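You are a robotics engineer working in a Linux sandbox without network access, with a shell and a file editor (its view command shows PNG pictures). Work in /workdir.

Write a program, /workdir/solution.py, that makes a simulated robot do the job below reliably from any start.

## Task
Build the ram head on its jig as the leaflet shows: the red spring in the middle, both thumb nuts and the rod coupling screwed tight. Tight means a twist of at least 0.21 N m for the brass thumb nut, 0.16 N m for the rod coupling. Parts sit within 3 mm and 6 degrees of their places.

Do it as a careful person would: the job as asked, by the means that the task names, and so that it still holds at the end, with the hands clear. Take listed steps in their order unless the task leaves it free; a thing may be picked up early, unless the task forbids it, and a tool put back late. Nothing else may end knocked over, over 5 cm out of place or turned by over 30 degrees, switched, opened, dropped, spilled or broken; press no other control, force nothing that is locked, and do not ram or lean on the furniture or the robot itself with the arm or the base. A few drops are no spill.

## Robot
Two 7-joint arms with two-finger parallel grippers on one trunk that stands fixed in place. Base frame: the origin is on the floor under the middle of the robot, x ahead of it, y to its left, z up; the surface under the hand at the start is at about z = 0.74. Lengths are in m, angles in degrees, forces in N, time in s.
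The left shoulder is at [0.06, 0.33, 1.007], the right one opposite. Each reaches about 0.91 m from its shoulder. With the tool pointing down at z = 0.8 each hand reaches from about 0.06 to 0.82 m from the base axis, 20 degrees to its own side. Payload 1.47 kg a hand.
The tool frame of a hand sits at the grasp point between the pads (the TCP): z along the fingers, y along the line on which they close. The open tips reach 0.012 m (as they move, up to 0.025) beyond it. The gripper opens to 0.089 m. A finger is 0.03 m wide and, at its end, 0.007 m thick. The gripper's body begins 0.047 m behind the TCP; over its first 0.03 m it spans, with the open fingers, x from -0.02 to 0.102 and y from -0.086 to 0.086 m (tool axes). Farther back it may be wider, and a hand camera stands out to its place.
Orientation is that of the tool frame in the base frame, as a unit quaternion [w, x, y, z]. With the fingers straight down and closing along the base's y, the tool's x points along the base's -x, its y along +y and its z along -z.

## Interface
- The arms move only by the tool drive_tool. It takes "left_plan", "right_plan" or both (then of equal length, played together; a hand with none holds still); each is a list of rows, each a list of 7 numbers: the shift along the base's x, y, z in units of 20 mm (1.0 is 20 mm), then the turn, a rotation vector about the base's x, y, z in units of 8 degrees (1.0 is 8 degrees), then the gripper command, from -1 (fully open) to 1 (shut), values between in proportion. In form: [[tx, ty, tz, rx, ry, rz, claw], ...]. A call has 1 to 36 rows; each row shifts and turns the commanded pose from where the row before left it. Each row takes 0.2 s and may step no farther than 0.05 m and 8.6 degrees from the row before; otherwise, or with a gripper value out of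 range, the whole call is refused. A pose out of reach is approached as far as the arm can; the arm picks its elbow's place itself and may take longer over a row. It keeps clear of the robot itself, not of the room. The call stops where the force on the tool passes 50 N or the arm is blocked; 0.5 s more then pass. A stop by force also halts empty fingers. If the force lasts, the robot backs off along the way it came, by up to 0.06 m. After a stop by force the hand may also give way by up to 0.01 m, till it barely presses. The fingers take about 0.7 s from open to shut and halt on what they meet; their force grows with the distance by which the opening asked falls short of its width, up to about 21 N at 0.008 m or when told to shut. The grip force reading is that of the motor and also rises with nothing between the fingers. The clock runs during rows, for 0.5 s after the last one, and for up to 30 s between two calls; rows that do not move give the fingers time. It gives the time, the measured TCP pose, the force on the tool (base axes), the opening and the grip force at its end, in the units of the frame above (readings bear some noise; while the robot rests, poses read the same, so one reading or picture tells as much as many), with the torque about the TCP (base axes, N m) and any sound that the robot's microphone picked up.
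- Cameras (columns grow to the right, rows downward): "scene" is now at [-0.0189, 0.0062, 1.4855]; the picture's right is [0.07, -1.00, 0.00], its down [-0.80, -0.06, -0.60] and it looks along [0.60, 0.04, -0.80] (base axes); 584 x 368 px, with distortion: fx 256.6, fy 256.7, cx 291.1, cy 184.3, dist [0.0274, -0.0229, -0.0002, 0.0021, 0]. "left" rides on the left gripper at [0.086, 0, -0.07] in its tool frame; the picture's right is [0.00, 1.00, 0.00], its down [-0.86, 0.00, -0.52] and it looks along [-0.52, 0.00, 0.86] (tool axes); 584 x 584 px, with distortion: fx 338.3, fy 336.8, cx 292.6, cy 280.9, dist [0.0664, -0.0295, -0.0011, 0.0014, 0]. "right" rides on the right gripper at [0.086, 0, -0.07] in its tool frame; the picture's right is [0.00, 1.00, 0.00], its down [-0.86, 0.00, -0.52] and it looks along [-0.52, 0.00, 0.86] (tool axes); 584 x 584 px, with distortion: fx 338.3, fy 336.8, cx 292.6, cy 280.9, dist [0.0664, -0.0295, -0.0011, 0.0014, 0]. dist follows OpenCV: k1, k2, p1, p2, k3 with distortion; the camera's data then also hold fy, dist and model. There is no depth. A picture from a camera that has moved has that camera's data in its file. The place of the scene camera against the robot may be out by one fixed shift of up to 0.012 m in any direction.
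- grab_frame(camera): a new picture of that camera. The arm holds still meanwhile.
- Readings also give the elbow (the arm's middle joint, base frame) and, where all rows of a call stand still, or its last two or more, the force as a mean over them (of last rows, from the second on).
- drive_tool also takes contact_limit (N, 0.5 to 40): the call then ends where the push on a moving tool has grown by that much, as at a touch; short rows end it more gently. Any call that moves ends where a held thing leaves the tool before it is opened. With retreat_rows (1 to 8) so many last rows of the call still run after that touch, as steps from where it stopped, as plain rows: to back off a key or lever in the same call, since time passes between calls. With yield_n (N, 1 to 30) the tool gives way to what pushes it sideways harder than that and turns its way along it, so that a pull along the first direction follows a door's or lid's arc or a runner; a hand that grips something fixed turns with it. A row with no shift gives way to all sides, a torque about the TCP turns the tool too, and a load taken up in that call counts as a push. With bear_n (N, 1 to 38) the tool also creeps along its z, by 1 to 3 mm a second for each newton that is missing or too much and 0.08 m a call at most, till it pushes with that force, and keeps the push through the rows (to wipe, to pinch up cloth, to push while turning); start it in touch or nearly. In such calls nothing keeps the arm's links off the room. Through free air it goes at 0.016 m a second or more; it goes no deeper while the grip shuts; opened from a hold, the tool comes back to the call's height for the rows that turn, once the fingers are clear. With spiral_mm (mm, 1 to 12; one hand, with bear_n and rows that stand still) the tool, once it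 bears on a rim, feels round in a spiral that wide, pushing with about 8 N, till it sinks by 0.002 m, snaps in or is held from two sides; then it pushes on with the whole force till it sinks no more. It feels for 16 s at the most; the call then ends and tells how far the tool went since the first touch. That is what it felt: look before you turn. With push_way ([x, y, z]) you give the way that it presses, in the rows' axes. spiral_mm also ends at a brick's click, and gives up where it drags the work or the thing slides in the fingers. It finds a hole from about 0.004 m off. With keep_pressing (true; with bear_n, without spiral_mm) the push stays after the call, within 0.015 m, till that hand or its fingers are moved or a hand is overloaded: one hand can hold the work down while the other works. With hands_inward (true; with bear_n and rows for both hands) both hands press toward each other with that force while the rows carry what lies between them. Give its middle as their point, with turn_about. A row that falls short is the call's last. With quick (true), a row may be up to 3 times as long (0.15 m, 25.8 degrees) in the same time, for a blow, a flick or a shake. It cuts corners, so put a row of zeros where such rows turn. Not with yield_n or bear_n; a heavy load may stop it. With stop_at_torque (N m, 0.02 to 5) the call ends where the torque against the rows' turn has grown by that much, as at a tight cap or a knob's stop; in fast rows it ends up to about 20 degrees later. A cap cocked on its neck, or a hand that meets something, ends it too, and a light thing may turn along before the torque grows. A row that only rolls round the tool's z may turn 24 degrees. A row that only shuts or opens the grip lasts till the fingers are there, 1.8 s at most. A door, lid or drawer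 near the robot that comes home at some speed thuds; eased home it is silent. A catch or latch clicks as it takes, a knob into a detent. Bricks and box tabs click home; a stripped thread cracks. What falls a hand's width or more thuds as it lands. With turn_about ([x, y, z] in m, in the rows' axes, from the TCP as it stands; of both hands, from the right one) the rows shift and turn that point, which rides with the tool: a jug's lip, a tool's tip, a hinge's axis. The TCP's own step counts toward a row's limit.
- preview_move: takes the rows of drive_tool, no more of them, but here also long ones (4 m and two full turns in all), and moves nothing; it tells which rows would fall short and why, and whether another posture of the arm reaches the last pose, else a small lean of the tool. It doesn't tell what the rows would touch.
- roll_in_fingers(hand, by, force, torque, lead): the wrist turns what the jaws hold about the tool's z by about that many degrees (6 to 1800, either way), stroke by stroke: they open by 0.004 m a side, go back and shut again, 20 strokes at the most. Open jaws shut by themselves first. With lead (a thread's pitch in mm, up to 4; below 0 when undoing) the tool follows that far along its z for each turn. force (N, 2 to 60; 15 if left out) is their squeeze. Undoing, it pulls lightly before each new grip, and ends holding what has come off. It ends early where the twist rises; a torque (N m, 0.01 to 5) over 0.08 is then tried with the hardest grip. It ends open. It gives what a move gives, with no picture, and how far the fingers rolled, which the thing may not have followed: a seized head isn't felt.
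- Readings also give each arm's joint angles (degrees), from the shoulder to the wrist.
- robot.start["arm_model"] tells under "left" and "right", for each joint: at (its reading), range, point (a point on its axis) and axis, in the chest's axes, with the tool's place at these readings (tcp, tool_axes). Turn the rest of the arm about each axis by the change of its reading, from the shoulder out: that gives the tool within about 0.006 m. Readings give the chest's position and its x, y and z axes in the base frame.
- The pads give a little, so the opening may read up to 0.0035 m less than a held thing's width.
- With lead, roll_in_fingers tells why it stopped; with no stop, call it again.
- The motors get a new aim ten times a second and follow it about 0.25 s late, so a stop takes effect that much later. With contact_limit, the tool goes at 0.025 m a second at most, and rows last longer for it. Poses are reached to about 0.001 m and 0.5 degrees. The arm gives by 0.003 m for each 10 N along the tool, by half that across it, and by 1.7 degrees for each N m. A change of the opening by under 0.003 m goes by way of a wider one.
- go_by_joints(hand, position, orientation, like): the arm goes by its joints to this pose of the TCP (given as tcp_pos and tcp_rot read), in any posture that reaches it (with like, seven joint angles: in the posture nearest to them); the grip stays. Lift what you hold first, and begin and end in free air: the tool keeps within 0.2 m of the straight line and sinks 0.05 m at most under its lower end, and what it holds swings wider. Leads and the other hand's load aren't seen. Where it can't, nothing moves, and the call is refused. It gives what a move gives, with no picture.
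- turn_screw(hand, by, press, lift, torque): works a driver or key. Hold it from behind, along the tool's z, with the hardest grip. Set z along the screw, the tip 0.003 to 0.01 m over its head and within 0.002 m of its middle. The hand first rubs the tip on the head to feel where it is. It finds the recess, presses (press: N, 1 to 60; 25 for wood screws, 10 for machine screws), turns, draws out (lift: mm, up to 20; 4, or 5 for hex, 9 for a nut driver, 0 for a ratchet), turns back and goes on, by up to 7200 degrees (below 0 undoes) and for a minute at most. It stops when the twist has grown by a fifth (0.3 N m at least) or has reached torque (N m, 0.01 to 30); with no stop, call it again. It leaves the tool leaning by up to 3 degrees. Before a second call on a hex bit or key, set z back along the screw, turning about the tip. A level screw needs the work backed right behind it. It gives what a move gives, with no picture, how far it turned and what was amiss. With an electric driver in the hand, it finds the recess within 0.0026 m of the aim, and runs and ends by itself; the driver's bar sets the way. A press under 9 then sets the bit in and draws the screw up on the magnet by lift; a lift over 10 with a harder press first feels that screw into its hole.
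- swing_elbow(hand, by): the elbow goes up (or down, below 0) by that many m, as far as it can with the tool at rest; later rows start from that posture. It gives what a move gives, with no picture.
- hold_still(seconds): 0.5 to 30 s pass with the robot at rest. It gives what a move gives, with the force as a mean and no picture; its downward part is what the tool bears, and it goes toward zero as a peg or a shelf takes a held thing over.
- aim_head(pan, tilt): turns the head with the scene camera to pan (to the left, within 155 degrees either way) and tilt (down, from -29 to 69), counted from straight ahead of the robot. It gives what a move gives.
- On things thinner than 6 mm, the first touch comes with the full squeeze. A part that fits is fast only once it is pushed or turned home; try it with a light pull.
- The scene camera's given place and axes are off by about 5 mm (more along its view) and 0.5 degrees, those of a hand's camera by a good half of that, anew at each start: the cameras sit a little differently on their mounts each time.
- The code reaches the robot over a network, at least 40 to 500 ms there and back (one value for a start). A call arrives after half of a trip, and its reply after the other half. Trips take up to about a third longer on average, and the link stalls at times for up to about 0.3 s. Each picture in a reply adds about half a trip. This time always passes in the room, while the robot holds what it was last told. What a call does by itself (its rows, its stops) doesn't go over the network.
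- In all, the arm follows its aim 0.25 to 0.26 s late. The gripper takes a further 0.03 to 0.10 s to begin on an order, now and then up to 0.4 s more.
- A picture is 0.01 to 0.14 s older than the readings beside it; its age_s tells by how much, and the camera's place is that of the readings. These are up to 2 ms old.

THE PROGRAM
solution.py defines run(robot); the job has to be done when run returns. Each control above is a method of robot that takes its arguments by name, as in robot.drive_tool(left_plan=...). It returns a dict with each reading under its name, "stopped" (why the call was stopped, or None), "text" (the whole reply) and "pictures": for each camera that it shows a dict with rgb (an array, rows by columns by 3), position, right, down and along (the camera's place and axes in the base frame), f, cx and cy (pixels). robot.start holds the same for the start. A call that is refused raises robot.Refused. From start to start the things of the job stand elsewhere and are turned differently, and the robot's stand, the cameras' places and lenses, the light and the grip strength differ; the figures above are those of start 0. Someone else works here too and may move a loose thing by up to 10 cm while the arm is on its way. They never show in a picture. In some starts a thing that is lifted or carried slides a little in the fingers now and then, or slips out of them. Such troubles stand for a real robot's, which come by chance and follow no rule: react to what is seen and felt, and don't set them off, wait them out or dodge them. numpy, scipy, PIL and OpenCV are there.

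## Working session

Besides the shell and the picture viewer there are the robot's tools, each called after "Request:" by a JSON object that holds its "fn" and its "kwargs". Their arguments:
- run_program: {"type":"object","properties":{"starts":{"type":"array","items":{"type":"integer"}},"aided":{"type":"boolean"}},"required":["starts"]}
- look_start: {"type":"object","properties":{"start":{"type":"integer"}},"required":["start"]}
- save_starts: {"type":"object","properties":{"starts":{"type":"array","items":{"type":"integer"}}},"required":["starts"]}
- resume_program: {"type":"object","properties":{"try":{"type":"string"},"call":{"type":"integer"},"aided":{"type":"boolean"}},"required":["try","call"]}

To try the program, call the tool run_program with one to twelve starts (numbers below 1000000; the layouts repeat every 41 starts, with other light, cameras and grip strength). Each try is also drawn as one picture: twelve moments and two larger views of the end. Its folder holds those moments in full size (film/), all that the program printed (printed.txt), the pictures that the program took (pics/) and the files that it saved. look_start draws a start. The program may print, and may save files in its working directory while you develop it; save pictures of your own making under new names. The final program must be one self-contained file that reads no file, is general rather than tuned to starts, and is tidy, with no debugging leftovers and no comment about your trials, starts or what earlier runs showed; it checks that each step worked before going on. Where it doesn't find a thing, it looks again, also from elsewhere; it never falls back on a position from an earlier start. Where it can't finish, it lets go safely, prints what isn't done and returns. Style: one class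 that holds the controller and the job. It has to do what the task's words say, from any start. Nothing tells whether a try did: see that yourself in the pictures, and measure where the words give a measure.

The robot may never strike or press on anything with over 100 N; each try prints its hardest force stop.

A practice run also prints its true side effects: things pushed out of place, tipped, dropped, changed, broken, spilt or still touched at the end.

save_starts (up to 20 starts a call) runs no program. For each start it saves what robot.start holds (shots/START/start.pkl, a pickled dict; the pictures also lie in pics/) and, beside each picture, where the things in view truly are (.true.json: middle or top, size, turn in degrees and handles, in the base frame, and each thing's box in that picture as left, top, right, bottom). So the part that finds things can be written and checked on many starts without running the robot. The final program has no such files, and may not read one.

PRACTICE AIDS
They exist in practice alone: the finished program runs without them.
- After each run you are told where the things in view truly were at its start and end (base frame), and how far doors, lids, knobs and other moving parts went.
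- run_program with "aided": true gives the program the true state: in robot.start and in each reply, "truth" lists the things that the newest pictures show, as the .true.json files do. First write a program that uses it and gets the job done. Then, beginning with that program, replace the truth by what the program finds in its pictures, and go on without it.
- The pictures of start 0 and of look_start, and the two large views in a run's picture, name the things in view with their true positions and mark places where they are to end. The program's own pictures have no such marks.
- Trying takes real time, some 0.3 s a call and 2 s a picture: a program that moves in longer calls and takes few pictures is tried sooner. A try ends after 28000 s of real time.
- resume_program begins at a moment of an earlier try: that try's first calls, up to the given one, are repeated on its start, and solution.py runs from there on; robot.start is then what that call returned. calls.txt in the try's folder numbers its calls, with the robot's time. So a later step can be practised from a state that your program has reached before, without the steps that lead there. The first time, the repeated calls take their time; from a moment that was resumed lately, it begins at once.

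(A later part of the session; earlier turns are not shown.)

```bash
cd /workdir/dev; cat p2_vision.py | tail -n +271
```

```text
        amounts = (state * spread)[:-1]
        score = np.mean([self.agreement(v, line, placed(state)[None])[0]
                         for v, line in zip(views, lines_at(amounts))])
        if score < merit.max() - 0.03:
            amounts, score = grid[merit.argmax()], merit.max()
        return nudge(pose, amounts @ basis, pivot), float(score)

    @staticmethod
    def level_freedoms(span, step=MM):
        return [(slide(AHEAD), span, step), (slide(LEFT), span, step)]

    def fit_resting(self, kind, pose, views, span):
        """Fit a part that rests on something, at the height that it has."""
        freedoms = self.level_freedoms(span)
        if kind == "back plate" or lies(pose):
            freedoms.append((swivel(UP), 0.2 if lies(pose) else 0.12, 0.04))
        return self.fit(kind, pose, views, freedoms, coloured=True)

    def colour_share(self, kind, pose, views):
        """The share of a shape's face (its side, if it lies) that shows the shape's colour."""
        form = SHAPES[kind]
        if lies(pose):
            points = np.linspace(2 * MM, form.face[2] - 2 * MM, 16)[:, None] * UP
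        else:
            angle = np.linspace(0, 2 * np.pi, 16, endpoint=False)
            points = np.c_[0.77 * form.face[0] * np.c_[np.cos(angle), np.sin(angle)],
                           np.full(16, form.face[2 if lean(pose) < 45 else 1])]
        shown, seen = self.colour_votes(views, carry(pose, points), form.colour)
        return shown.sum() / max(seen.sum(), 1.0)

    # ------------------------------------------------------------------ the jig and the cameras

    @staticmethod
    def grid(step, z):
        x, y = np.meshgrid(np.arange(*AREA[:2], step), np.arange(*AREA[2:], step), indexing="ij")
        return np.dstack([x, y, np.full_like(x, z)]).astype(np.float32)

    def ring_map(self, views, z, radii, step):
        """How well the views show level rings with these radii round each point at height z."""
        points = self.grid(step, z)
        total, count = np.zeros((2,) + points.shape[:2], np.float32)
        half = int(max(radii) / step) + 2
        dx, dy = np.mgrid[-half:half + 1, -half:half + 1].astype(np.float32) * step
        ring = sum(np.maximum(1 - abs(np.hypot(dx, dy) - r) / step, 0) for r in radii)
        ring, twice = ring / ring.sum(), 2 * np.arctan2(dx, dy)
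        for view in views:
            near = [np.flatnonzero(abs(axis - centre) < 1.1 * (view.pose[2, 3] - z)) for axis, centre
                    in ((points[:, 0, 0], view.pose[0, 3]), (points[0, :, 1], view.pose[1, 3]))]
            window = np.s_[near[0][0]:near[0][-1] + 1, near[1][0]:near[1][-1] + 1]
            rgb, visible = self.show(view, view.rgb, points[window])
            edges, free = self.edge_field(rgb)[1], visible.astype(np.float32)
            along, across, seen = (
                cv2.filter2D(image * free, -1, kernel, borderType=cv2.BORDER_CONSTANT) for image, kernel
                in ((edges[..., 0], ring * np.cos(twice)), (edges[..., 1], ring * np.sin(twice)), (1, ring)))
            total[window] += (along + across) * (seen > 0.6)
            count[window] += seen * (seen > 0.6)
        return points, total / (count + 0.1)

    def find_jig(self, views):
        """The rough pose of the jig, from the view that shows its seven holes best."""
        best, pose, step = 0.35, None, 2 * MM
        for view in views:
            points, rings = self.ring_map([view], BENCH_Z + GUIDE_TOP, [HOLE_RADIUS], step)
            rings = cv2.dilate(rings, disc(1))
            for yaw in np.arange(-30, 30, 4):
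                shifts = np.rint(np.array(HOLES) @ spin(yaw)[:2, :2].T / step).astype(int)
                score = np.mean([np.roll(rings, -shift, (0, 1)) for shift in shifts], 0)
                if score.max() > best:
                    best = score.max()
                    pose = frame([*points.reshape(-1, 3)[score.argmax(), :2], BENCH_Z]) @ spin(yaw)
        return pose

    def sight(self, kind, pose, view):
        """The pixel at which a view shows the middle of a shape's face, if it shows it well."""
        if self.share_in_sight(kind, pose, view) < 0.9:
            return None
        pose, score = self.fit(kind, pose, [view], self.level_freedoms(3 * MM))
        return self.project(view, carry(pose, [SHAPES[kind].face[2] * UP]))[0] if score > 0.4 else None

    def calibrate(self, views, parts=()):
        """Solve for the jig's pose and both cameras' mounting errors.

        The jig's holes have known places on it; standing parts tie the views together.
        """
        sights = []
        for view in views:
            guide, score = self.fit("guide", self.jig, [view], self.level_freedoms(14 * MM)
                                    + [(swivel(UP), 0.06, 0.03)])
            marks = [("hole", guide @ frame([x, y, 0.0]) if score > 0.3 else None) for x, y in HOLES]
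            marks += [(part.kind, part.pose) for part in parts]
            seen = {i: self.sight(kind, pose, view) for i, (kind, pose) in enumerate(marks)
                    if pose is not None and norm(pose[:3, 3] - view.pose[:3, 3]) < 0.45}
            seen = {i: pixel for i, pixel in seen.items() if pixel is not None}
            if seen:
                sights.append((view, list(seen), np.array(list(seen.values()))))
        if any(sum(view.hand == hand and min(marks) < len(HOLES) for view, marks, _ in sights) < 3
               for hand in SIDE):
            raise RuntimeError("the jig is seen too badly to calibrate the cameras")
        first = frame([*self.jig[:2, 3], BENCH_Z], self.jig[:3, :3])
        holes = np.c_[HOLES, np.full(len(HOLES), SHAPES["hole"].height)]
        faces = np.array([[*part.pose[:2, 3], BENCH_Z + SHAPES[part.kind].face[2]] for part in parts])
        spread = np.r_[0.05, 0.05, 0.3 * MM, 0.2, ([4 * MM] * 3 + [0.006] * 3) * 2,
                       [0.05, 0.05, 0.3 * MM] * len(parts)]

        def unpack(trial):
            v = trial * spread
            errors = {hand: frame(e[:3], turn(e[3:])) for hand, e in zip(SIDE, v[4:16].reshape(2, 6))}
            jig = nudge(first, np.r_[v[:3], v[3] * UP], first[:3, 3])
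            return jig, errors, np.r_[carry(jig, holes), faces.reshape(-1, 3) + v[16:].reshape(-1, 3)]

        def misfit(trial):
            _, errors, points = unpack(trial)
            return np.concatenate([0.4 * trial] + [
                (self.project(view, points[marks], view.given @ errors[view.hand]) - pixels).ravel()
                for view, marks, pixels in sights])

        solved = least_squares(misfit, np.zeros(len(spread)), loss="soft_l1", f_scale=0.6, max_nfev=40)
        self.jig, self.mount_error, _ = unpack(solved.x)
        for view in views:
            self.mount(view)

        def studs_seen(jig):
            return sum(self.agreement(v, self.outline("stud", stud.pose, v), stud.pose[None])[0]
                       for stud in studs(jig) for v in views)

        self.jig = max((self.jig @ spin(angle) for angle in (0, 60, -60)), key=studs_seen)
        self.bench = self.jig[2, 3]

    # ------------------------------------------------------------------ finding the parts

    def plate_turn(self, pose, views):
        """The back plate's pose, turned so that its two holes lie where the views show them."""
        def score(candidate):
            return sum(self.agreement(v, self.outline("back plate", candidate, v), candidate[None])[0]
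                       for v in views)

        return max((pose @ spin(angle) for angle in np.arange(0, 180, 1.5)), key=score)

    def settle(self, kind, pose, views, may_lean):
        """A candidate part fitted to some views; it may prove to be propped up on something.

        Its score lets each view be out by a millimetre or so.
        """
        pose, score = self.fit_resting(kind, pose, views, 3 * MM)
        freedoms = self.level_freedoms(3 * MM, 1.5 * MM) + [(slide(UP), 6 * MM, 2 * MM)]
        freedoms += [(swivel(axis), 0.2, 0.1) for axis in pose[:3, :2].T if may_lean]
        propped, better = self.fit(kind, pose, views, freedoms, coloured=True)
        before, after = (carry(option, part_points(kind))[:, 2] for option in (pose, propped))
        if len(views) > 1 and better > score + 0.05 and abs(after - before).max() > 2.5 * MM:
            pose = raised(propped, max(self.bench - after.min(), 0.0))
        if kind == "back plate":
            pose = self.fit_resting(kind, self.plate_turn(pose, views[:3]), views, 3 * MM)[0]
        shifted = np.array([frame([x, y, 0.0]) @ pose for x, y in itertools.product(np.arange(-2, 3) * 0.7 * MM, repeat=2)])
        score = np.mean([self.agreement(v, self.outline(kind, pose, v, coloured=True), shifted).max() for v in views])
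        return Record(kind=kind, pose=pose, score=score * (self.colour_share(kind, pose, views) > 0.5))

    def find_standing(self, kind, views):
        """Candidates for parts of a kind that stand on the bench, by the rings on their tops."""
        form = SHAPES[kind]
        radius, _, top = form.face
        radii = [radius] + [r for _, y, r in form.holes if y == 0]
        points, score = self.ring_map(views, self.bench + top + MM, radii, max(1.25 * MM, radius / 30))
        peaks = np.argwhere((score > 0.2) & (score == cv2.dilate(score, disc(4))))
        found = []
        for i, j in sorted(peaks, key=lambda p: -score[tuple(p)])[:50]:
            pose = frame([*points[i, j, :2], self.bench])
            near = self.nearest_views(views, points[i, j], 4)
            if (apart(points[i, j], self.jig[:3, 3]) < GUIDE_RADIUS or not self.on_mat[self.cells(points[i, j])]
                    or self.colour_share(kind, pose, near) < 0.55):
                continue
            found.append(self.settle(kind, pose, near, False))
            if len(found) >= self.missing(kind) + 4:
                break
        return found

    def find_anyhow(self, kind, place, radius, views):
        """Candidates for a part near a place: in any attitude, resting on whatever is there."""
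        form, terrain = SHAPES[kind], self.terrain()
        points = self.grid(2 * MM, 0.0)
        points[..., 2] = terrain[::2, ::2] + form.grip[1:].mean().clip(max=10 * MM)
        shown, seen = self.colour_votes(views, points, form.colour)
        likely = cv2.dilate(cv2.erode((shown > 0.4 * seen).view(np.uint8), disc(1)), disc(7)) > 0
        spots = points[likely & (norm(points[..., :2] - place[:2], axis=2) < radius)]
        tiles = ((spots[:, :2] - place[:2]) // 0.04) @ [1, 100]
        blurred = [Record(**{**vars(v), "edges": 1.6 * cv2.GaussianBlur(v.edges, (0, 0), 1.4)}) for v in views]
        found = []
        for tile, pose in itertools.product((spots[tiles == i] for i in np.unique(tiles)), attitudes(kind)):
            rims = carry(pose, part_points(kind)[::2])
            rims = rims[rims[:, 2] < form.width] + tile[:, None] * [1, 1, 0]
            poses = np.tile(pose, (len(tile), 1, 1))
            poses[:, :3, 3] += np.c_[tile[:, :2], (terrain[self.cells(rims)] - rims[..., 2]).max(1)]
            typical = frame(poses[:, :3, 3].mean(0), pose[:3, :3])
            scores = np.mean([self.agreement(v, self.outline(kind, typical, v, coloured=True, every=4), poses)
                              for v in blurred], 0)
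            usual = round(lean(pose)) in np.round([0, *form.fallen])
            found.append((scores.max() + 0.04 * usual, poses[scores.argmax()]))
        distinct = []
        for _, pose in sorted(found, key=lambda f: -f[0]):
            ends = carry(pose, [0 * UP, form.height * UP])
            if len(distinct) < 10 and all(abs(ends - other).max() > 6 * MM for other, _ in distinct):
                distinct.append((ends, pose))
        return [self.settle(kind, pose, views, True) for _, pose in distinct]

    def hiding_places(self, views):
        """Where lost parts may be, as points and radii: odd patches on the mat, then the tops of things."""
        points = self.grid(2 * MM, self.bench + 9 * MM)
        shown, seen = self.colour_votes(views, points, "mat")
        odd = (shown < 0.45 * seen) & (self.on_mat & (self.terrain() < self.bench + MM))[::2, ::2]
        odd = cv2.morphologyEx(odd.view(np.uint8), cv2.MORPH_OPEN, disc(2))
        labels, count = ndimage.label(cv2.dilate(odd, disc(3)))
        patches = sorted((points[(labels == i + 1) & (odd > 0)] for i in range(count)), key=len, reverse=True)
        places = [(patch.mean(0), 18 * MM + 1.2 * MM * np.sqrt(len(patch))) for patch in patches[:6]]
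        places.sort(key=lambda place: apart(place[0], self.jig[:3, 3]))
        top = max([self.bench + GUIDE_TOP] + [seat.pose[2, 3] for seat in self.fitted])
        places.append((np.r_[self.jig[:2, 3], top + 10 * MM], 0.12))
        places += [(part.pose[:3, 3], 0.1) for part in self.loose if part.kind == "back plate"]
        rack = points[(self.on_mat & (self.relief > self.bench + MM))[::2, ::2]]
        return places + [(np.median(rack, 0), 0.13)] * (len(rack) > 0)

    def missing(self, kind):
        return SHAPES[kind].count - sum(part.kind == kind for part in self.loose + self.fitted)

    def accept(self, candidates, least):
        """Add the best candidates to the loose parts, as many as are missing and as have room."""
        for part in sorted(candidates, key=lambda c: -c.score):
            doubt = 0.1 * sum(norm(part.pose[:3, 3] - ghost) < 12 * MM for ghost in self.ghosts)
            if part.score > least + doubt and self.missing(part.kind) > 0:
                core = carry(part.pose, np.outer([0.25, 0.5, 0.75], SHAPES[part.kind].height * UP))
                taken = self.stamp(np.zeros_like(self.relief), cylinders(self.loose))
                if (taken[self.cells(core)] < core[:, 2]).all():
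                    self.loose.append(part)

    def set_aside(self, views, without=None):
        """Mask what is known out of some views, so that it is not taken for something else."""
        solids = self.solids(without)
        for view in views:
            self.mount(view, solids)
        return views
```

```bash
cd /workdir/dev; cat p3_plan.py
```

```text
    # ------------------------------------------------------------------ the map of the bench

    def cells(self, points):
        """Indices into the millimetre maps for points in the base frame."""
        index = ((points[..., :2] - np.float32([AREA[0], AREA[2]])) / MM + 0.5).astype(np.int32)
        return tuple(np.clip(index[..., i], 0, size - 1) for i, size in enumerate(self.relief.shape))

    def stamp(self, heights, solids):
        """Raise a height map to the tops of some convex solids, each given by points."""
        for points in solids:
            rows, columns = self.cells(points)
            patch = heights[rows.min():rows.max() + 1, columns.min():columns.max() + 1]
            hull = cv2.convexHull(np.c_[columns - columns.min(), rows - rows.min()])
            inside = cv2.fillConvexPoly(np.zeros(patch.shape, np.uint8), hull, 1) > 0
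            patch[inside] = np.maximum(patch[inside], points[:, 2].max())
        return heights

    def solids(self, without=None):
        """The jig and the known parts as convex solids, each with the points of its top last."""
        if self.jig is None:
            return []
        foot = [(a * FOOT_HALF, b * FOOT_HALF, z) for z in (0.0, FOOT_TOP) for a in (1, -1) for b in (1, -1)]
        parts = [part for part in self.loose + self.fitted if part is not without]
        return [carry(self.jig, foot), *cylinders([Record(kind="guide", pose=self.jig), *studs(self.jig), *parts])]

    def terrain(self, without=None):
        """The height of everything on the bench."""
        return self.stamp(self.relief.copy(), self.solids(without))

    def map_bench(self, views):
        """Map the mat and the heights of the other things that cover it: rack, leaflet and crockery."""
        def mat_shown(height):
            shown, seen = self.colour_votes(views, self.grid(2 * MM, self.bench + height), "mat")
            return cv2.resize(shown / (seen + 0.5), self.relief.shape[::-1])

        covered = (mat_shown(0.0) < 0.2) & (self.stamp(np.zeros_like(self.relief), self.solids()) == 0)
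        covered = cv2.morphologyEx(covered.view(np.uint8), cv2.MORPH_OPEN, np.ones((41, 41))) > 0
        points = self.grid(MM, 0.0)[..., :2]
        x, y = np.moveaxis(points - self.jig[:2, 3], -1, 0)
        behind = covered & (x > FOOT_HALF + 25 * MM)
        leaflet = behind & (abs(y) < LEAFLET_HALF)
        slope = np.minimum(LEAFLET_SLOPE * (np.cumsum(leaflet, axis=0) + 10) * MM, LEAFLET_TOP)
        high = covered & (cv2.erode(mat_shown(RACK_TOP), disc(2)) < 0.05)
        heights = np.select([leaflet, behind, high, covered], [slope, CROCKERY_TOP, RACK_TOP, FLANGE_TOP])
        self.relief = (self.bench + heights).astype(np.float32)
        beyond = ~ndimage.binary_fill_holes(~covered) & ~behind
        self.on_mat = (cv2.dilate(beyond.view(np.uint8), np.ones((61, 61)))
                       | cv2.dilate(behind.view(np.uint8), np.ones((25, 25)))) == 0
        self.on_mat &= np.min([norm(points - shoulder[:2], axis=2) for shoulder in SHOULDER.values()], 0) < REACH

    def headroom(self, tools, body, terrains):
        """For each terrain and tool pose: how far above it the lowest of some points stays."""
        tools = tools.astype(np.float32)
        points = body.astype(np.float32) @ np.swapaxes(tools[:, :3, :3], 1, 2) + tools[:, None, :3, 3]
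        cells = self.cells(points)
        return [(points[..., 2] - terrain[cells]).min(1) for terrain in terrains]

    def free_spots(self, kind, terrain):
        """Roomy places on the mat, near the middle between the arms, to set a part down."""
        free = (terrain < self.bench + MM) & self.on_mat
        room = cv2.distanceTransform(free.view(np.uint8), cv2.DIST_L2, 5)[::10, ::10] * MM
        room -= SHAPES[kind].radius
        points = self.grid(MM, 0.0)[::10, ::10, :2]
        merit = np.where(room > 30 * MM, np.minimum(room, 0.09), -np.inf)
        merit -= 0.25 * norm(points - HANDOVER, axis=2)
        spots = []
        while len(spots) < 5 and merit.max() > -np.inf:
            spots.append(points.reshape(-1, 2)[merit.argmax()])
            merit[norm(points - spots[-1], axis=2) < 0.08] = -np.inf
        return spots

    # ------------------------------------------------------------------ planning

    def surroundings(self, without=None):
        """The terrain, widened by the clearances that the gripper needs and that it likes."""
        terrain = self.terrain(without)
        return [cv2.dilate(terrain, disc(width)) for width in (1, 2, 4, 7)]

    def rate(self, hand, tools, lift, opening, terrains):
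        """The cost of working at each of some tool poses and `lift` above them; inf if it can't."""
        spares, strains = zip(*(arm_reach(hand, raised(tools, height)) for height in (0.0, lift)))
        spare = np.min(spares, 0) / MM
        cost = np.where(spare > 3, np.max(strains, 0) + 0.1 * np.maximum(18 - spare, 0), np.inf)
        able = cost < np.inf
        if able.any():
            rooms = self.headroom(tools[able], gripper_points(round(opening / MM)), terrains)
            for room, penalty in zip(rooms, (np.inf, 4.0, 1.3, 0.7)):
                cost[able] += np.where(room < 1.9 * MM, penalty, 0.0)
        failures = sum(((tools[:, :3, :3] * failed[:3, :3]).sum((1, 2)) > 2.8)
                       & (norm(tools[:, :3, 3] - failed[:3, 3], axis=1) < 20 * MM) for failed in self.failed)
        return cost + 6.0 * abs(tools[:, 2, 1]) + 3.0 * (1 - 0.5 ** failures)

    def rate_placing(self, hand, target, grip, terrains):
        """Tool poses that put a held part on a target, turned any way, and their costs."""
        tools = target.ends @ inv(grip.hold)
        cost = self.rate(hand, tools, target.lift, grip.width + target.play, terrains)
        if target.filled:
            cost += 0.01 * abs(wrist_turn(hand, tools)) if fit_to_screw(target.kind, grip.hold) else np.inf
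        return tools, cost

    def plan(self, pose, target, terrains, bound=WORST_COST):
        """The cheapest way to take a part from a pose to a target, if it costs under a bound."""
        best = None
        hands = [hand for hand in SIDE
                 if max(apart(p[:3, 3], SHOULDER[hand]) for p in (pose, target.ends[0])) < REACH]
        poses = pose[None] if lies(pose) else pose @ TURNS
        for grip, hand in itertools.product(grips(target.kind, round(lean(pose)), round(lean(target.ends[0]))), hands):
            if grip.cost >= bound:
                break
            picks = poses @ inv(grip.hold)
            costs = grip.cost + self.rate(hand, picks, HOVER, grip.width + grip.play, terrains)
            if costs.min() >= bound:
                continue
            puts, put_costs = self.rate_placing(hand, target, grip, terrains)
            here, there = (wrist_turn(hand, tools) for tools in (picks, puts))
            now = wrist_turn(hand, self.tool(hand)[None]) if hand == self.hand else 0.0
            costs += 0.5 * (hand != self.hand) + 0.003 * abs(here - now)
            costs = costs[:, None] + put_costs + 0.002 * abs(here[:, None] - there)
            if target.keyed:
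                costs[np.subtract.outer(*map(np.arange, costs.shape)) % (len(puts) // 2) > 0] = np.inf
            if costs.min() < bound:
                i, j = np.unravel_index(costs.argmin(), costs.shape)
                bound = costs.min()
                best = Record(hand=hand, pick=picks[i], put=puts[j], grip=grip, target=target, cost=bound)
        return best

    def stopover(self, kind, spot, slant=0.0):
        """A target on the bench, where a part is let go at a slant."""
        ends = frame([*spot, self.bench]) @ TURNS @ resting(kind, 0.0, 0.0, 0.0, slant)
        return Record(kind=kind, ends=ends, lift=HOVER, play=PICK_PLAY, filled=False, keyed=False, on_jig=False)

    def detour(self, part, seat, terrains, bound):
        """The first move of a way by a stop on the bench, where another hand or grip takes over."""
        best = None
        for spot in self.free_spots(part.kind, terrains[0]):
            stop = self.stopover(part.kind, spot)
            onward = self.plan(stop.ends[0], seat, terrains, bound - STOP_COST)
            first = onward and self.plan(part.pose, stop, terrains, bound - STOP_COST - onward.cost)
            if first:
                best, bound = first, first.cost + onward.cost + STOP_COST - 0.3
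        return best

    def tip_up(self, kind, pose, spots, terrains):
        """A move that stands a part on its foot, or lays one that is upside down on its side."""
        slant = SHAPES[kind].rock if lies(pose) else 0 if stands(pose) else 105
        best = None
        for spot in spots:
            best = self.plan(pose, self.stopover(kind, spot, slant), terrains, best.cost - 0.3 if best else TIP_COST) or best
        return best

    def set_right(self, part, terrains):
        """The next move for a part that has fallen over: tip it up, or first take it into the open."""
        form, spots = SHAPES[part.kind], self.free_spots(part.kind, terrains[0])
        poses = [part.pose]
        if len(form.body) == 1 and lies(part.pose):
            poses.append(turned_over(part.kind, part.pose))
        moves = [(self.tip_up(part.kind, pose, spots, terrains), pose) for pose in poses]
        move, part.pose = min(moves, key=lambda option: option[0].cost if option[0] else np.inf)
        if move or not spots or stands(part.pose):
            return move
        stop = self.stopover(part.kind, spots[0], form.fallen[0] if lies(part.pose) else 180)
        stop.ends = np.array([end for end in stop.ends if self.tip_up(part.kind, end, spots[:1], terrains)])
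        return self.plan(part.pose, stop, terrains) if len(stop.ends) else None

    def make_room(self, parts):
        """A standing neighbour of some parts that can't be taken, and a move that takes it away."""
        def nearness(other):
            return min(apart(other.pose[:3, 3], part.pose[:3, 3]) for part in parts if part is not other)

        others = [other for other in self.loose if stands(other.pose) and all(other is not part for part in parts)]
        for other in sorted(others, key=nearness):
            if nearness(other) < SHAPES[other.kind].radius + 0.08:
                terrains = self.surroundings(other)
                for spot in self.free_spots(other.kind, self.terrain())[:2]:
                    move = self.plan(other.pose, self.stopover(other.kind, spot), terrains)
                    if move:
                        return other, move
        raise RuntimeError(f"no way was found to bring a {parts[0].kind} to its seat")

    def choose(self, seat):
        """The loose part to take next for a seat, and the move to make with it."""
        astray = [part for part in self.loose if apart(part.pose[:3, 3], self.jig[:3, 3]) < FOOT_HALF]
        parts = astray or sorted((part for part in self.loose if part.kind == seat.kind),
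                                 key=lambda part: apart(part.pose[:3, 3], seat.pose[:3, 3]))
        if not parts:
            raise RuntimeError(f"no loose {seat.kind} was found")
        standing = [part for part in parts if stands(part.pose) and not astray]
        best, bound = None, WORST_COST
        for part in standing:
            move = self.plan(part.pose, seat, self.surroundings(part), bound)
            if move:
                best, bound = (part, move), move.cost
        for part in standing if bound > STOP_COST + 1.5 else ():
            move = self.detour(part, seat, self.surroundings(part), bound)
            if move:
                return part, move
        for part in parts:
            move = not best and (astray or not stands(part.pose)) and self.set_right(part, self.surroundings(part))
            if move:
                return part, move
        return best or self.make_room(parts)
```

```bash
cd /workdir/dev; cat p4_job.py; cat dbg.py; cat build.sh; cat prof2.py
```

```text
    # ------------------------------------------------------------------ looking around

    def view_from(self, hand, eye, yaw, tilt):
        """A picture from a place, or from as near to it as the arm reaches."""
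        goal = np.r_[eye - attitude(yaw, tilt) @ self.camera_in_tool[hand][:3, 3], yaw, tilt, 0.0]
        body, ground = gripper_points(round(FULL_GAP / MM)), self.surroundings()[-1:]
        for _ in range(2):
            goal = within_reach(hand, goal, 15 * MM)
            goal[2] += max(25 * MM - self.headroom(stance_pose(goal)[None], body, ground)[0][0], 0.0)
        self.engage(hand)
        self.travel(hand, stance_pose(goal), FULL_GAP)
        return self.look(hand)

    def view_of(self, hand, point, wrist, tilt, short):
        """A close picture of a point; near the shoulder there is no room to tilt the tool."""
        tilt = np.clip(200 * (apart(point, SHOULDER[hand]) - 0.42), 0, tilt)
        yaw = bearing(hand, point) + SIDE[hand] * (180 + wrist)
        sight = attitude(yaw, tilt) @ [-0.38, 0, 0.925]
        aim = point + short * unit((SHOULDER[hand] - point) * [1, 1, 0])
        return self.view_from(hand, aim + 0.2 * sight / sight[2], yaw, tilt)

    def hands(self):
        return sorted(SIDE, key=lambda hand: hand != self.hand)

    def scan(self):
        """Pictures of the whole bench, taken from a little elsewhere each time."""
        dx, dy = 0.04 * np.sin(np.array([2.4, 4.1]) * self.scans)
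        self.scans += 1
        return [self.view_from(hand, np.array([x + dx, SIDE[hand] * y + dy, 1.08]), SIDE[hand] * 180, tilt)
                for hand in self.hands() for x, y, tilt in BENCH_VIEWS]

    def survey(self):
        """Find the jig, calibrate the cameras on it, lay out its seats and find the parts."""
        views = self.scan()
        self.learn_mat(views)
        self.jig, self.loose = self.find_jig(views), []
        if self.jig is None:
            raise RuntimeError("the jig was not found")
        views += [self.view_of(hand, self.jig[:3, 3] + GUIDE_TOP * UP, *way)
                  for hand in self.hands() for way in CLOSE_VIEWS]
        self.calibrate(views)
        for kind in ("punch", "yellow spring"):
            self.accept(self.find_standing(kind, views), SURE)
        self.calibrate(views, self.loose)
        self.loose = []
        self.accept(self.find_standing("back plate", views), SURE)
        if not self.loose:
            raise RuntimeError("the back plate was not found")
        self.map_bench(views)
        self.seats = [
            Record(kind=kind, step=step, pose=self.jig @ frame([x, y, end * MM]),
                   ends=self.jig @ frame([x, y, goal * MM]) @ TURNS,
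                   entry=(entry - goal) * MM, release=(release - goal) * MM,
                   lift=max((entry + 22) * MM, STUD_TOP + 15 * MM) - goal * MM,
                   play=SEAT_PLAY, twist=twist, keyed=kind == "back plate", on_jig=True,
                   filled=False, height=None, tight=False, patience=PATIENCE)
            for step, (kind, places, end, goal, entry, release, twist) in enumerate(STEPS) for x, y in places]
        self.search(views)

    def search(self, views):
        """List the loose parts afresh. What doesn't stand on the mat is looked for from close by."""
        self.loose = []
        for kinds in (["back plate"], PARTS):
            self.set_aside(views)
            self.accept([part for kind in kinds if self.missing(kind) for part in self.find_standing(kind, views)], SURE)
        due = [seat for seat in self.undone() if seat.step == self.undone()[0].step and not seat.filled]
        if due and self.missing(due[0].kind):
            self.inspect(due)
        found = []
        for place, radius in self.hiding_places(self.set_aside(views)):
            lost = [kind for kind in PARTS if self.missing(kind)]
            if lost:
                hand = min(SIDE, key=lambda h: apart(place, SHOULDER[h]) - 0.1 * (h == self.hand))
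                close = [self.view_of(hand, place, *way) for way in CLOSE_VIEWS[:3]]
                close = self.set_aside(self.nearest_views(close, place, 3))
                found += [part for kind in lost for part in self.find_anyhow(kind, place, radius, close)]
                self.accept(found, SURE)
        self.accept(found, LIKELY)

    def seen_height(self, seat, view):
        """How far above its seat a view shows a part, or None if it shows none there.

        From straight above, what is under a seat would look too much like the part.
        """
        form = SHAPES[seat.kind]
        top = seat.pose[:3, 3] + form.face[2] * UP
        if unit(view.pose[:3, 3] - top)[2] > np.cos(np.radians(10)):
            return None
        self.mount(view, [rims.clip([-np.inf, -np.inf, top[2]]) for rims in cylinders(studs(self.jig))
                          if rims[:, 2].max() > top[2]])
        floor = seat.pose[2, 3] + max(form.face[2] - 12 * MM, 0.0)
        travel = (seat.release if seat.twist else 0.0) / 2
        freedoms = self.level_freedoms(1.2 * MM, 0.6 * MM) + [(slide(UP), travel + 4 * MM, MM)]
        pose, score = self.fit(seat.kind, raised(seat.pose, travel), [view], freedoms, floor)
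        height = pose[2, 3] - seat.pose[2, 3]
        there = (score > 0.36 and self.colour_share(seat.kind, pose, [view]) > 0.7
                 and apart(pose[:3, 3], seat.pose[:3, 3]) < 2.5 * MM and -4 * MM < height < 2 * travel + 2.8 * MM)
        return height if there else None

    def inspect(self, seats):
        """See which of some seats hold their parts, looking from other sides where in doubt."""
        top = np.r_[self.jig[:2, 3], max(seat.pose[2, 3] + SHAPES[seat.kind].height for seat in seats)]
        for way in [None] + CLOSE_VIEWS[:3]:
            view = self.view_of(self.hand, top, *way) if way else self.look(self.hand)
            heights = [self.seen_height(seat, view) for seat in seats]
            for seat, height in zip(seats, heights):
                if height is not None:
                    seat.filled, seat.height = True, height
            seats = [seat for seat, height in zip(seats, heights)
                     if height is None or seat.tight and height > 2.5 * MM]
            if not seats:
                return True
        for seat in seats:
            seat.filled, seat.tight, seat.height = seat.tight, False, None
        return False

    def doubtful(self):
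        """The fitted parts that are not yet seen on their seats, or could be knocked off them."""
        covered = any(seat.kind == "back plate" for seat in self.fitted)
        return [seat for seat in self.fitted if seat.height is None or "spring" in seat.kind and not covered]

    # ------------------------------------------------------------------ handling a part

    def pick(self, part, move):
        """Look closely at a part and take it; returns where it is to end, or None if it has moved."""
        hand, grip = move.hand, move.grip
        self.engage(hand)
        self.travel(hand, raised(move.pick, HOVER), grip.width + grip.play)
        views = self.set_aside([self.look(hand)], part)
        pose, score = self.fit_resting(part.kind, part.pose, views, 12 * MM)
        if score < 0.4 or self.colour_share(part.kind, pose, views) < 0.4:
            self.ghosts.append(part.pose[:3, 3])
            raise RuntimeError(f"the {part.kind} is not where it was seen")
        if 180 in SHAPES[part.kind].fallen and not lies(pose):
            # An upturned part fits the upright shape nearly as well as its own.
            over, rival = self.fit_resting(part.kind, turned_over(part.kind, pose), views, 6 * MM)
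            if rival > score + (-0.12 if stands(pose) else 0.2):
                part.pose = over
                return None
        grasp, part.pose = pose @ inv(part.pose) @ move.pick, pose
        if apart(grasp[:3, 3], move.pick[:3, 3]) > 4 * MM:
            return None
        for height in (20 * MM, 0.0):
            if self.feel(hand, raised(grasp, height), 6):
                raise RuntimeError(f"the fingers met something beside the {part.kind}")
        self.set_fingers(hand, 0.0)
        if not -3.5 * MM < self.gap(hand) - grip.width < 2.5 * MM:
            self.set_fingers(hand, grip.width + grip.play)
            raise RuntimeError(f"the fingers did not shut on the {part.kind}")
        if part.kind != "back plate":
            pose = grasp @ grip.hold
        # The pads centre the part between them and set it parallel to themselves.
        hold = inv(self.tool(hand)) @ pose
        middle, axis = carry(hold - grip.hold, SHAPES[part.kind].middle), hold[:3, 2]
        hold = nudge(hold, np.r_[-middle[1] * LEFT, (grip.hold[1, 2] - axis[1]) * np.cross(axis, LEFT)],
                     carry(hold, SHAPES[part.kind].middle))
        self.load = Record(kind=part.kind, hand=hand, hold=hold, width=grip.width, gap=self.gap(hand))
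        self.loose = [other for other in self.loose if other is not part]
        return move.put @ inv(grasp) @ pose

    def held_pose(self):
        return self.tool(self.load.hand) @ self.load.hold

    def check_hold(self):
        """Look at the part in the fingers; true if it has slid there, which is then noted."""
        hand, kind = self.load.hand, self.load.kind
        view = self.look(hand)
        across = self.tool(hand)[:3, 1]
        (_, unmoved), (pose, score) = (
            self.fit(kind, self.held_pose(), [view], [(slide(np.cross(UP, across)), along * MM, MM),
                                                      (slide(UP), down * MM, MM), (swivel(across), angle, 0.04)])
            for along, down, angle in ((1.5, 1.5, 0.04), (3, 14, 0.44)))
        slid = score > max(unmoved + 0.08, 0.2)
        if slid:
            self.load.hold = inv(self.tool(hand)) @ pose
        return slid

    def lower(self, end, height, limit):
        """Bring the held part to a height over an end pose; true if a touch came first."""
        held = self.held_pose()
        miss = Rotation.from_matrix(end[:3, :3] @ held[:3, :3].T).as_rotvec()[2]
        change = np.r_[end[:3, 3] + height * UP - held[:3, 3], miss * UP]
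        return self.feel(self.load.hand, nudge(self.tool(self.load.hand), change, held[:3, 3]), limit)

    def insert(self, seat, end):
        """Feel the held part into its hole or onto its stud, deep enough to be let go."""
        hand = self.load.hand

        def height():
            return self.held_pose()[2, 3] - end[2, 3]

        if any(self.lower(end, seat.entry + above * MM, 5) for above in (22, 11)):
            return False
        across = self.tool(hand)[:3, 1]
        for x, y, angle in PROBES:
            if angle and not seat.keyed:
                continue
            aim = nudge(end, np.r_[MM * (x * np.cross(UP, across) + y * across), np.radians(angle) * UP], end[:3, 3])
            self.lower(aim, seat.entry + 3 * MM, 8)
            self.lower(aim, -MM, 4)
            for _ in range(2):
                if seat.release < height() < seat.entry - 3 * MM:
                    self.feel(hand, raised(self.tool(hand), -height() - MM), 8)
            if height() < seat.release:
                return True
        # A punch is held so far from its foot that the spiral would tip it in the fingers.
        if seat.kind != "punch":
            self.lower(end, seat.entry + 3 * MM, 8)
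            self.lower(end, -MM, 4)
            self.play(hand, np.zeros((3, 6)), bear_n=7, spiral_mm=4, push_way=[0, 0, -1])
        return height() < seat.release

    def place(self, target, end):
        """Bring the held part to its end pose on a target, and let go."""
        hand, kind = self.load.hand, self.load.kind
        opening = self.load.width + target.play
        self.travel(hand, raised(end, target.lift) @ inv(self.load.hold))
        if self.check_hold():
            tool = end @ inv(self.load.hold)
            if target.on_jig and self.rate(hand, tool[None], target.lift, opening, self.surroundings())[0] == np.inf:
                raise RuntimeError(f"the {kind} has slid too far in the fingers")
            self.move(hand, self.stance(hand, raised(tool, target.lift)))
        if not target.on_jig:
            if not self.lower(end, 12 * MM, 4):
                self.lower(end, -3 * MM, 3)
            self.loose.append(Record(kind=kind, pose=settled(kind, end, self.bench)))
        elif self.insert(target, end):
            target.filled = True
        else:
            raise RuntimeError(f"the {kind} would not go down at its place")
        tool, self.load = end @ inv(self.load.hold), None
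        self.set_fingers(hand, opening)
        self.rise(hand, tool[2, 3] + target.lift)

    def put_away(self):
        """Set the held part down on a free spot, standing if the way it is held allows.

        If the fingers reach past the part, it is let go where they touch the mat.
        """
        kind, terrains = self.load.kind, self.surroundings()
        slants = (0, SHAPES[kind].rock, *SHAPES[kind].fallen, 105)
        for past, slant, spot in itertools.product((0.0, 25 * MM), slants, self.free_spots(kind, terrains[0])):
            stop = self.stopover(kind, spot, slant)
            costs = self.rate_placing(self.load.hand, stop, self.load, [terrain - past for terrain in terrains])[1]
            if costs.min() < (WORST_COST if past else 3.0):
                return self.place(stop, stop.ends[costs.argmin()])
        raise RuntimeError(f"there is no place to set the {kind} down")

    # ------------------------------------------------------------------ screwing

    def measure_twist(self, hand, enough):
        """Turn on in small steps with a full grip; returns the highest twist that lasted."""
        opening, axis, twists = self.opening[hand], self.tool(hand)[:3, 2], [0.0, 0.0]
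        self.set_fingers(hand, 0.0)
        best = 0.0
        while len(twists) < 24 and best < enough:
            self.play(hand, [np.r_[0, 0, 0, 1.7 * axis]])
            twists.append(-np.dot(self.readings[f"{hand}_wrist_torque"], axis))
            best = max(best, np.mean(twists[-3:]))
        self.set_fingers(hand, opening)
        return best

    def screw(self, seat):
        """Run a part that sits on its thread down it, until its twist is measured as tight."""
        move = self.plan(seat.pose, seat, self.surroundings(seat))
        if not move:
            raise RuntimeError(f"no grip was found for screwing the {seat.kind}")
        hand, above, twists = move.hand, raised(move.put, seat.lift), []
        self.engage(hand)
        self.travel(hand, above, move.grip.width + PICK_PLAY)
        seat.height = None
        for rounds in range(9):
            if self.feel(hand, frame(move.put[:3, 3] + 3 * MM * UP, self.tool(hand)[:3, :3]), 6):
                raise RuntimeError(f"the fingers met something beside the {seat.kind}")
            stopped = self.command("roll_in_fingers", hand=hand, by=1800, force=60,
                                   lead=THREAD_PITCH_MM, torque=seat.twist + 0.04)
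            if stopped and "twist" not in stopped:
< truncated lines 279-343 >
....recover()
                if self.undone():
                    self.advance()
                unsure = False
            except (RuntimeError, self.robot.Refused) as trouble:
                print(f"Setback: {trouble}")
                unsure = True
        self.withdraw()
        left = [f"{seat.kind} ({'not tight' if seat.filled else 'not fitted'})" for seat in self.undone()]
        if not self.seats:
            print("Not done: the jig could not be located, so nothing was built.")
        else:
            print(f"Not done: {', '.join(left)}." if left else "The ram head is built.")


def run(robot):
    RamHeadBuilder(robot).build()


import pickle, time, traceback, builtins
np.set_printoptions(suppress=True, precision=4, linewidth=250)


FORCE_ALL = {'punch': (2, 0.35), 'red spring': (1, 0.15), 'yellow spring': (1, 0.2), 'sleeve': (1, 0.2), 'back plate': (1, 0.15), 'thumb nut': (1, 0.4), 'coupling': (1, 0.4)}
FORCE = {}


class Dbg(RamHeadBuilder):
    def __init__(self, robot):
        super().__init__(robot)
        self.f = open('log.txt', 'w'); self.n = 0; self.hunting = False; self.truth = []; self.T0 = time.time(); self.cpu = time.process_time()
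        self.drops = {k: v[0] for k, v in FORCE.items()}; self.rng = np.random.default_rng(int(abs(sum(robot.start['right_tcp_pos'])) * 1e4) + int(robot.start['pictures']['right']['rgb'].sum() % 100000))

    def log(self, *a):
        builtins.print('%4d %6.1f' % (self.n, self.readings['t']), *a, file=self.f, flush=True)

    def command(self, control, **kw):
        self.n += 1
        try:
            return super().command(control, **kw)
        finally:
            r = self.readings
            h = kw.get('hand') or ('left' if 'left_plan' in kw else 'right' if 'right_plan' in kw else None)
            if h:
                o = {k: v for k, v in kw.items() if not k.endswith('plan') and k != 'hand'}
                foot = '' if not self.load else 'foot %s' % np.round((self.held_pose()[:3, 3] - self.jig[:3, 3]) * 1000, 1)
                self.log('    .', control[:5], h, len(kw.get(h + '_plan', [])), o or '', self.stance(h)[:3], np.round(self.stance(h)[3:], 1), foot, 'gap', r[h + '_finger_gap'], 'F', r[h + '_force'],
                         'J', [round(a) for a in r[h + '_joint angles']], 'E', np.round(r[h + '_elbow'], 2), 'STOP ' + r['stopped'][:110] if r['stopped'] else '', r.get('fingers rolled', ''),
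                         *[(k, v) for k, v in r.items() if 'sound' in k or 'heard' in k])

    def look(self, hand):
        self.command("hold_still", seconds=0.5)
        r = self.robot.grab_frame(camera=hand); self.n += 1
        self.truth = r.get('truth', [])
        if isinstance(self.truth, dict): self.truth = self.truth.get('things', [])
        v = self.make_view(hand, r["pictures"][hand], self.gap(hand)); v.n = self.n; v.truth = self.truth
        self.log('  look', hand, 'gap', self.gap(hand))
        return v

    def true(self, kind, pose):
        c = carry(pose, SHAPES[kind].height / 2 * UP)
        if not self.truth: return ''
        n = min(self.truth, key=lambda a: norm(np.array(a['centre']) - c))
        return 'TRUE %s err %s tilt %s' % (n['name'], np.round((c - n['centre']) * 1000, 1), n.get('tilt'))

    def fit(self, kind, pose, views, freedoms, floor=0.0, coloured=False):
        self.prev = getattr(self, 'last', None)
        self.last = super().fit(kind, pose, views, freedoms, floor, coloured) + (pose, views)
        return self.last[:2]

    def note(self, tag, kind, **more):
        pose, score, before, views = self.last
        with open('notes.pkl', 'ab') as f:
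            pickle.dump(dict(tag=tag, kind=kind, pose=pose, score=score, before=before, n=views[0].n, hand=views[0].hand, gap=views[0].gap, truth=self.truth, **more), f)
        return pose, score, before, views

    def fit_resting(self, kind, pose, views, span):
        out = super().fit_resting(kind, pose, views, span)
        if span > 10 * MM:
            self.note('hover', kind)
            self.log('  HOVER', kind, 'score %.2f col %.2f' % (out[1], self.colour_share(kind, out[0], views)), 'shift', np.round((out[0] - pose)[:3, 3] * 1000, 1), self.true(kind, out[0]))
        return out

    def check_hold(self):
        kind, hand = self.load.kind, self.load.hand
        out = super().check_hold()
        pose, score, before, views = self.note('hold', kind)
        T = self.tool(hand); R = T[:3, :3]
        d = R.T @ (carry(pose, SHAPES[kind].middle) - carry(before, SHAPES[kind].middle)) * 1000
        a = R.T @ Rotation.from_matrix(pose[:3, :3] @ before[:3, :3].T).as_rotvec(degrees=True)
        self.log('  HOLD', kind, 'score %.2f/%.2f' % (self.prev[1], score), 'd', d.round(1), 'a %.1f' % a[1], 'SLID' if out else '', 'prior', self.true(kind, before), *(['fit', self.true(kind, pose)] if out else []))
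        return out

    def seen_height(self, seat, view):
        out = super().seen_height(seat, view)
        pose, score, before, views = self.note('seat', seat.kind, seat=seat.pose)
        self.log('  SEEN', seat.kind, 'score %.2f col %.2f' % (score, self.colour_share(seat.kind, pose, [view])), 'd', np.round((pose - seat.pose)[:3, 3] * 1000, 1), 'NONE' if out is None else '', self.true(seat.kind, seat.pose))
        return out

    def look_all(self, views):
        seen = {}
        for v in views:
            for a in getattr(v, 'truth', []):
                if a.get('tilt') or apart(a['centre'], self.jig[:3, 3]) < 0.12 and a['centre'][2] > 0.755: seen[a['name'], round(a['centre'][0], 2), round(a['centre'][1], 2)] = a
        for a in seen.values():
            if a.get('tilt', 0) > 5: self.log('   ODDTRUE', a['name'], a['centre'], 'tilt', a.get('tilt'))

    def accept(self, candidates, least):
        n = len(self.loose); super().accept(candidates, least)
        rest = sorted((c for c in candidates if not any(c is p or (apart(c.pose[:3, 3], p.pose[:3, 3]) < 0.008 and lean(p.pose) < 1 and lean(c.pose) < 1) for p in self.loose)), key=lambda c: -c.score)
        if candidates and self.hunting and (n < len(self.loose) or least < 0.5): self.log('   cands', least, 'took', [(p.kind[:5], round(float(p.score), 2), round(lean(p.pose)), carry(p.pose, SHAPES[p.kind].height / 2 * UP).round(3).tolist()) for p in self.loose[n:]], 'left', [(c.kind[:5], round(float(c.score), 2), round(lean(c.pose)), carry(c.pose, SHAPES[c.kind].height / 2 * UP).round(3).tolist()) for c in rest[:3]])

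    def place(self, target, end):
        hand, kind = self.load.hand, self.load.kind
        if FORCE and target.on_jig and self.drops.get(kind, 0) > 0 and self.rng.random() < FORCE[kind][1]:
            self.drops[kind] -= 1
            part = self.rng.choice([0.0, self.rng.uniform(0, 0.5), self.rng.uniform(0.75, 1.0)], p=[0.15, 0.2, 0.65])
            a, b = self.stance(hand), self.stance(hand, raised(end, target.lift) @ inv(self.load.hold))
            mid = a + part * (b - a); mid[2] = max(mid[2], a[2] + 0.075)
            if apart(mid, self.jig[:3, 3]) < 0.13: mid[2] = b[2]
            if part > 0:
                self.travel(hand, frame(mid[:3], attitude(*mid[3:])))
            else:
                self.rise(hand, mid[2])
            self.log('FORCED DROP', kind, 'part %.2f' % part, 'foot', self.held_pose()[:3, 3])
            step = np.r_[0.2 * unit((b - a)[:3] * [1, 1, 0]) * self.rng.uniform(0.03, 0.15), 0, 0, 0] * (part > 0 and apart(mid, self.jig[:3, 3]) > 0.16)
            self.opening[hand] = self.load.width + 0.005
            self.play(hand, [step, step, 0 * step])
            self.set_fingers(hand, 0.0)
        super().place(target, end)

    def search(self, views):
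        T = time.time(); self.hunting = False; self.close = []
        super().search(views)
        self.look_all(views + self.close); self.hunting = False
        self.log('PARTS %.0fs jig' % (time.time() - T), self.jig[:3, 3], 'yaw %.2f' % np.degrees(self.jig[1, 0]), 'missing', {k: self.missing(k) for k in PARTS if self.missing(k)}, 'views', [v.n for v in views])
        for p in self.loose: self.log('   part' if lean(p.pose) < 1 and p.score > 0.62 and p.pose[2, 3] < 0.747 else '   ODD', p.kind, p.pose[:3, 3], 'lean %.0f score %.2f' % (lean(p.pose), p.score))
        self.dump()

    def find_anyhow(self, kind, place, radius, views):
        self.dump(); T = time.time(); self.hunting = True; self.close += views
        out = super().find_anyhow(kind, place, radius, views)
        self.log('   HUNT', kind, np.round(place, 3), 'r %.3f' % radius, 'views', [v.n for v in views], '%.0fs' % (time.time() - T), [(round(float(c.score), 2), round(lean(c.pose))) for c in sorted(out, key=lambda c: -c.score)[:4]])
        return out

    def recover(self):
        if self.undone() and self.undone()[0].patience < PATIENCE - 19: raise Exception('GAVE UP (dbg)')
        super().recover()

    def dump(self):
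        st = {k: getattr(self, k) for k in ('camera_in_tool', 'mount_error', 'opening', 'mat', 'jig', 'bench', 'loose', 'seats', 'failed', 'load', 'hand', 'scans', 'ghosts')}
        st['readings'] = {k: v for k, v in self.readings.items() if k != 'pictures'}
        with open('states.pkl', 'ab') as f: pickle.dump((self.n, st), f)
        if getattr(self, 'saved', None) is not self.relief:
            self.saved = self.relief; np.savez_compressed('map_%04d.npz' % self.n, relief=self.relief, on_mat=self.on_mat)

    def choose(self, seat):
        self.dump(); T = time.time()
        part, m = super().choose(seat)
        mid = carry(m.grip.hold, SHAPES[part.kind].middle) * 1000
        a, b = self.stance(m.hand, m.pick), self.stance(m.hand, m.put)
        self.log('MOVE %s #%d %s %s cost %.1f from %s yaw %.0f tilt %.0f to %s yaw %.0f tilt %.0f across %.0f depth %.1f (%.0fs, real %.0f)' % (part.kind, [s is seat for s in self.seats].index(True), m.hand, 'SEAT' if m.target.on_jig else 'stop %.0f>%.0f w%.0f p%.0f' % (lean(part.pose), lean(m.target.ends[0]), m.grip.width * 1000, m.grip.play * 1000), m.cost, a[:3].round(3), a[3], a[4], b[:3].round(3), b[3], b[4], mid[0], tip_depth(m.grip.width) * 1000 - mid[2], time.time() - T, time.time() - self.T0))
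        return part, m

    def insert(self, seat, end):
        n = self.n; out = super().insert(seat, end)
        self.log('  INSERT', seat.kind, out, 'calls', self.n - n, 'rest', np.round((self.held_pose() - end)[:3, 3] * 1000, 1))
        return out

    def measure_twist(self, hand, enough):
        out = super().measure_twist(hand, enough); self.log('  TWIST %.3f' % out); return out


def run(robot):
    global print
    b = Dbg(robot)
    def print(*a):
        b.log('PRINT', *a); builtins.print('%d' % b.n, *a)
    try:
        b.build()
    except Exception:
        print(traceback.format_exc())
    b.log('END real %.0f' % (time.time() - b.T0))
#!/bin/bash
cd /workdir/dev
cat p0_head.py p1_motion.py p2_vision.py p3_plan.py p4_job.py > /workdir/dev/clean.py
if [ "$1" = dbg ]; then cat clean.py dbg.py > ../solution.py; else cp clean.py ../solution.py; fi
python3 -m py_compile ../solution.py && wc -l ../solution.py; rm -rf ../__pycache__
from rl import *
import cProfile,pstats
r=Run('017_start92'); b=r.builder(235)
V=b.set_aside([r.view(b,k) for k in (209,212,215)])
cProfile.run("F=b.find_anyhow('punch',b.jig[:3,3]+0.062*UP,0.12,V)",'/tmp/p')
pstats.Stats('/tmp/p').sort_stats('cumtime').print_stats(16)
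```

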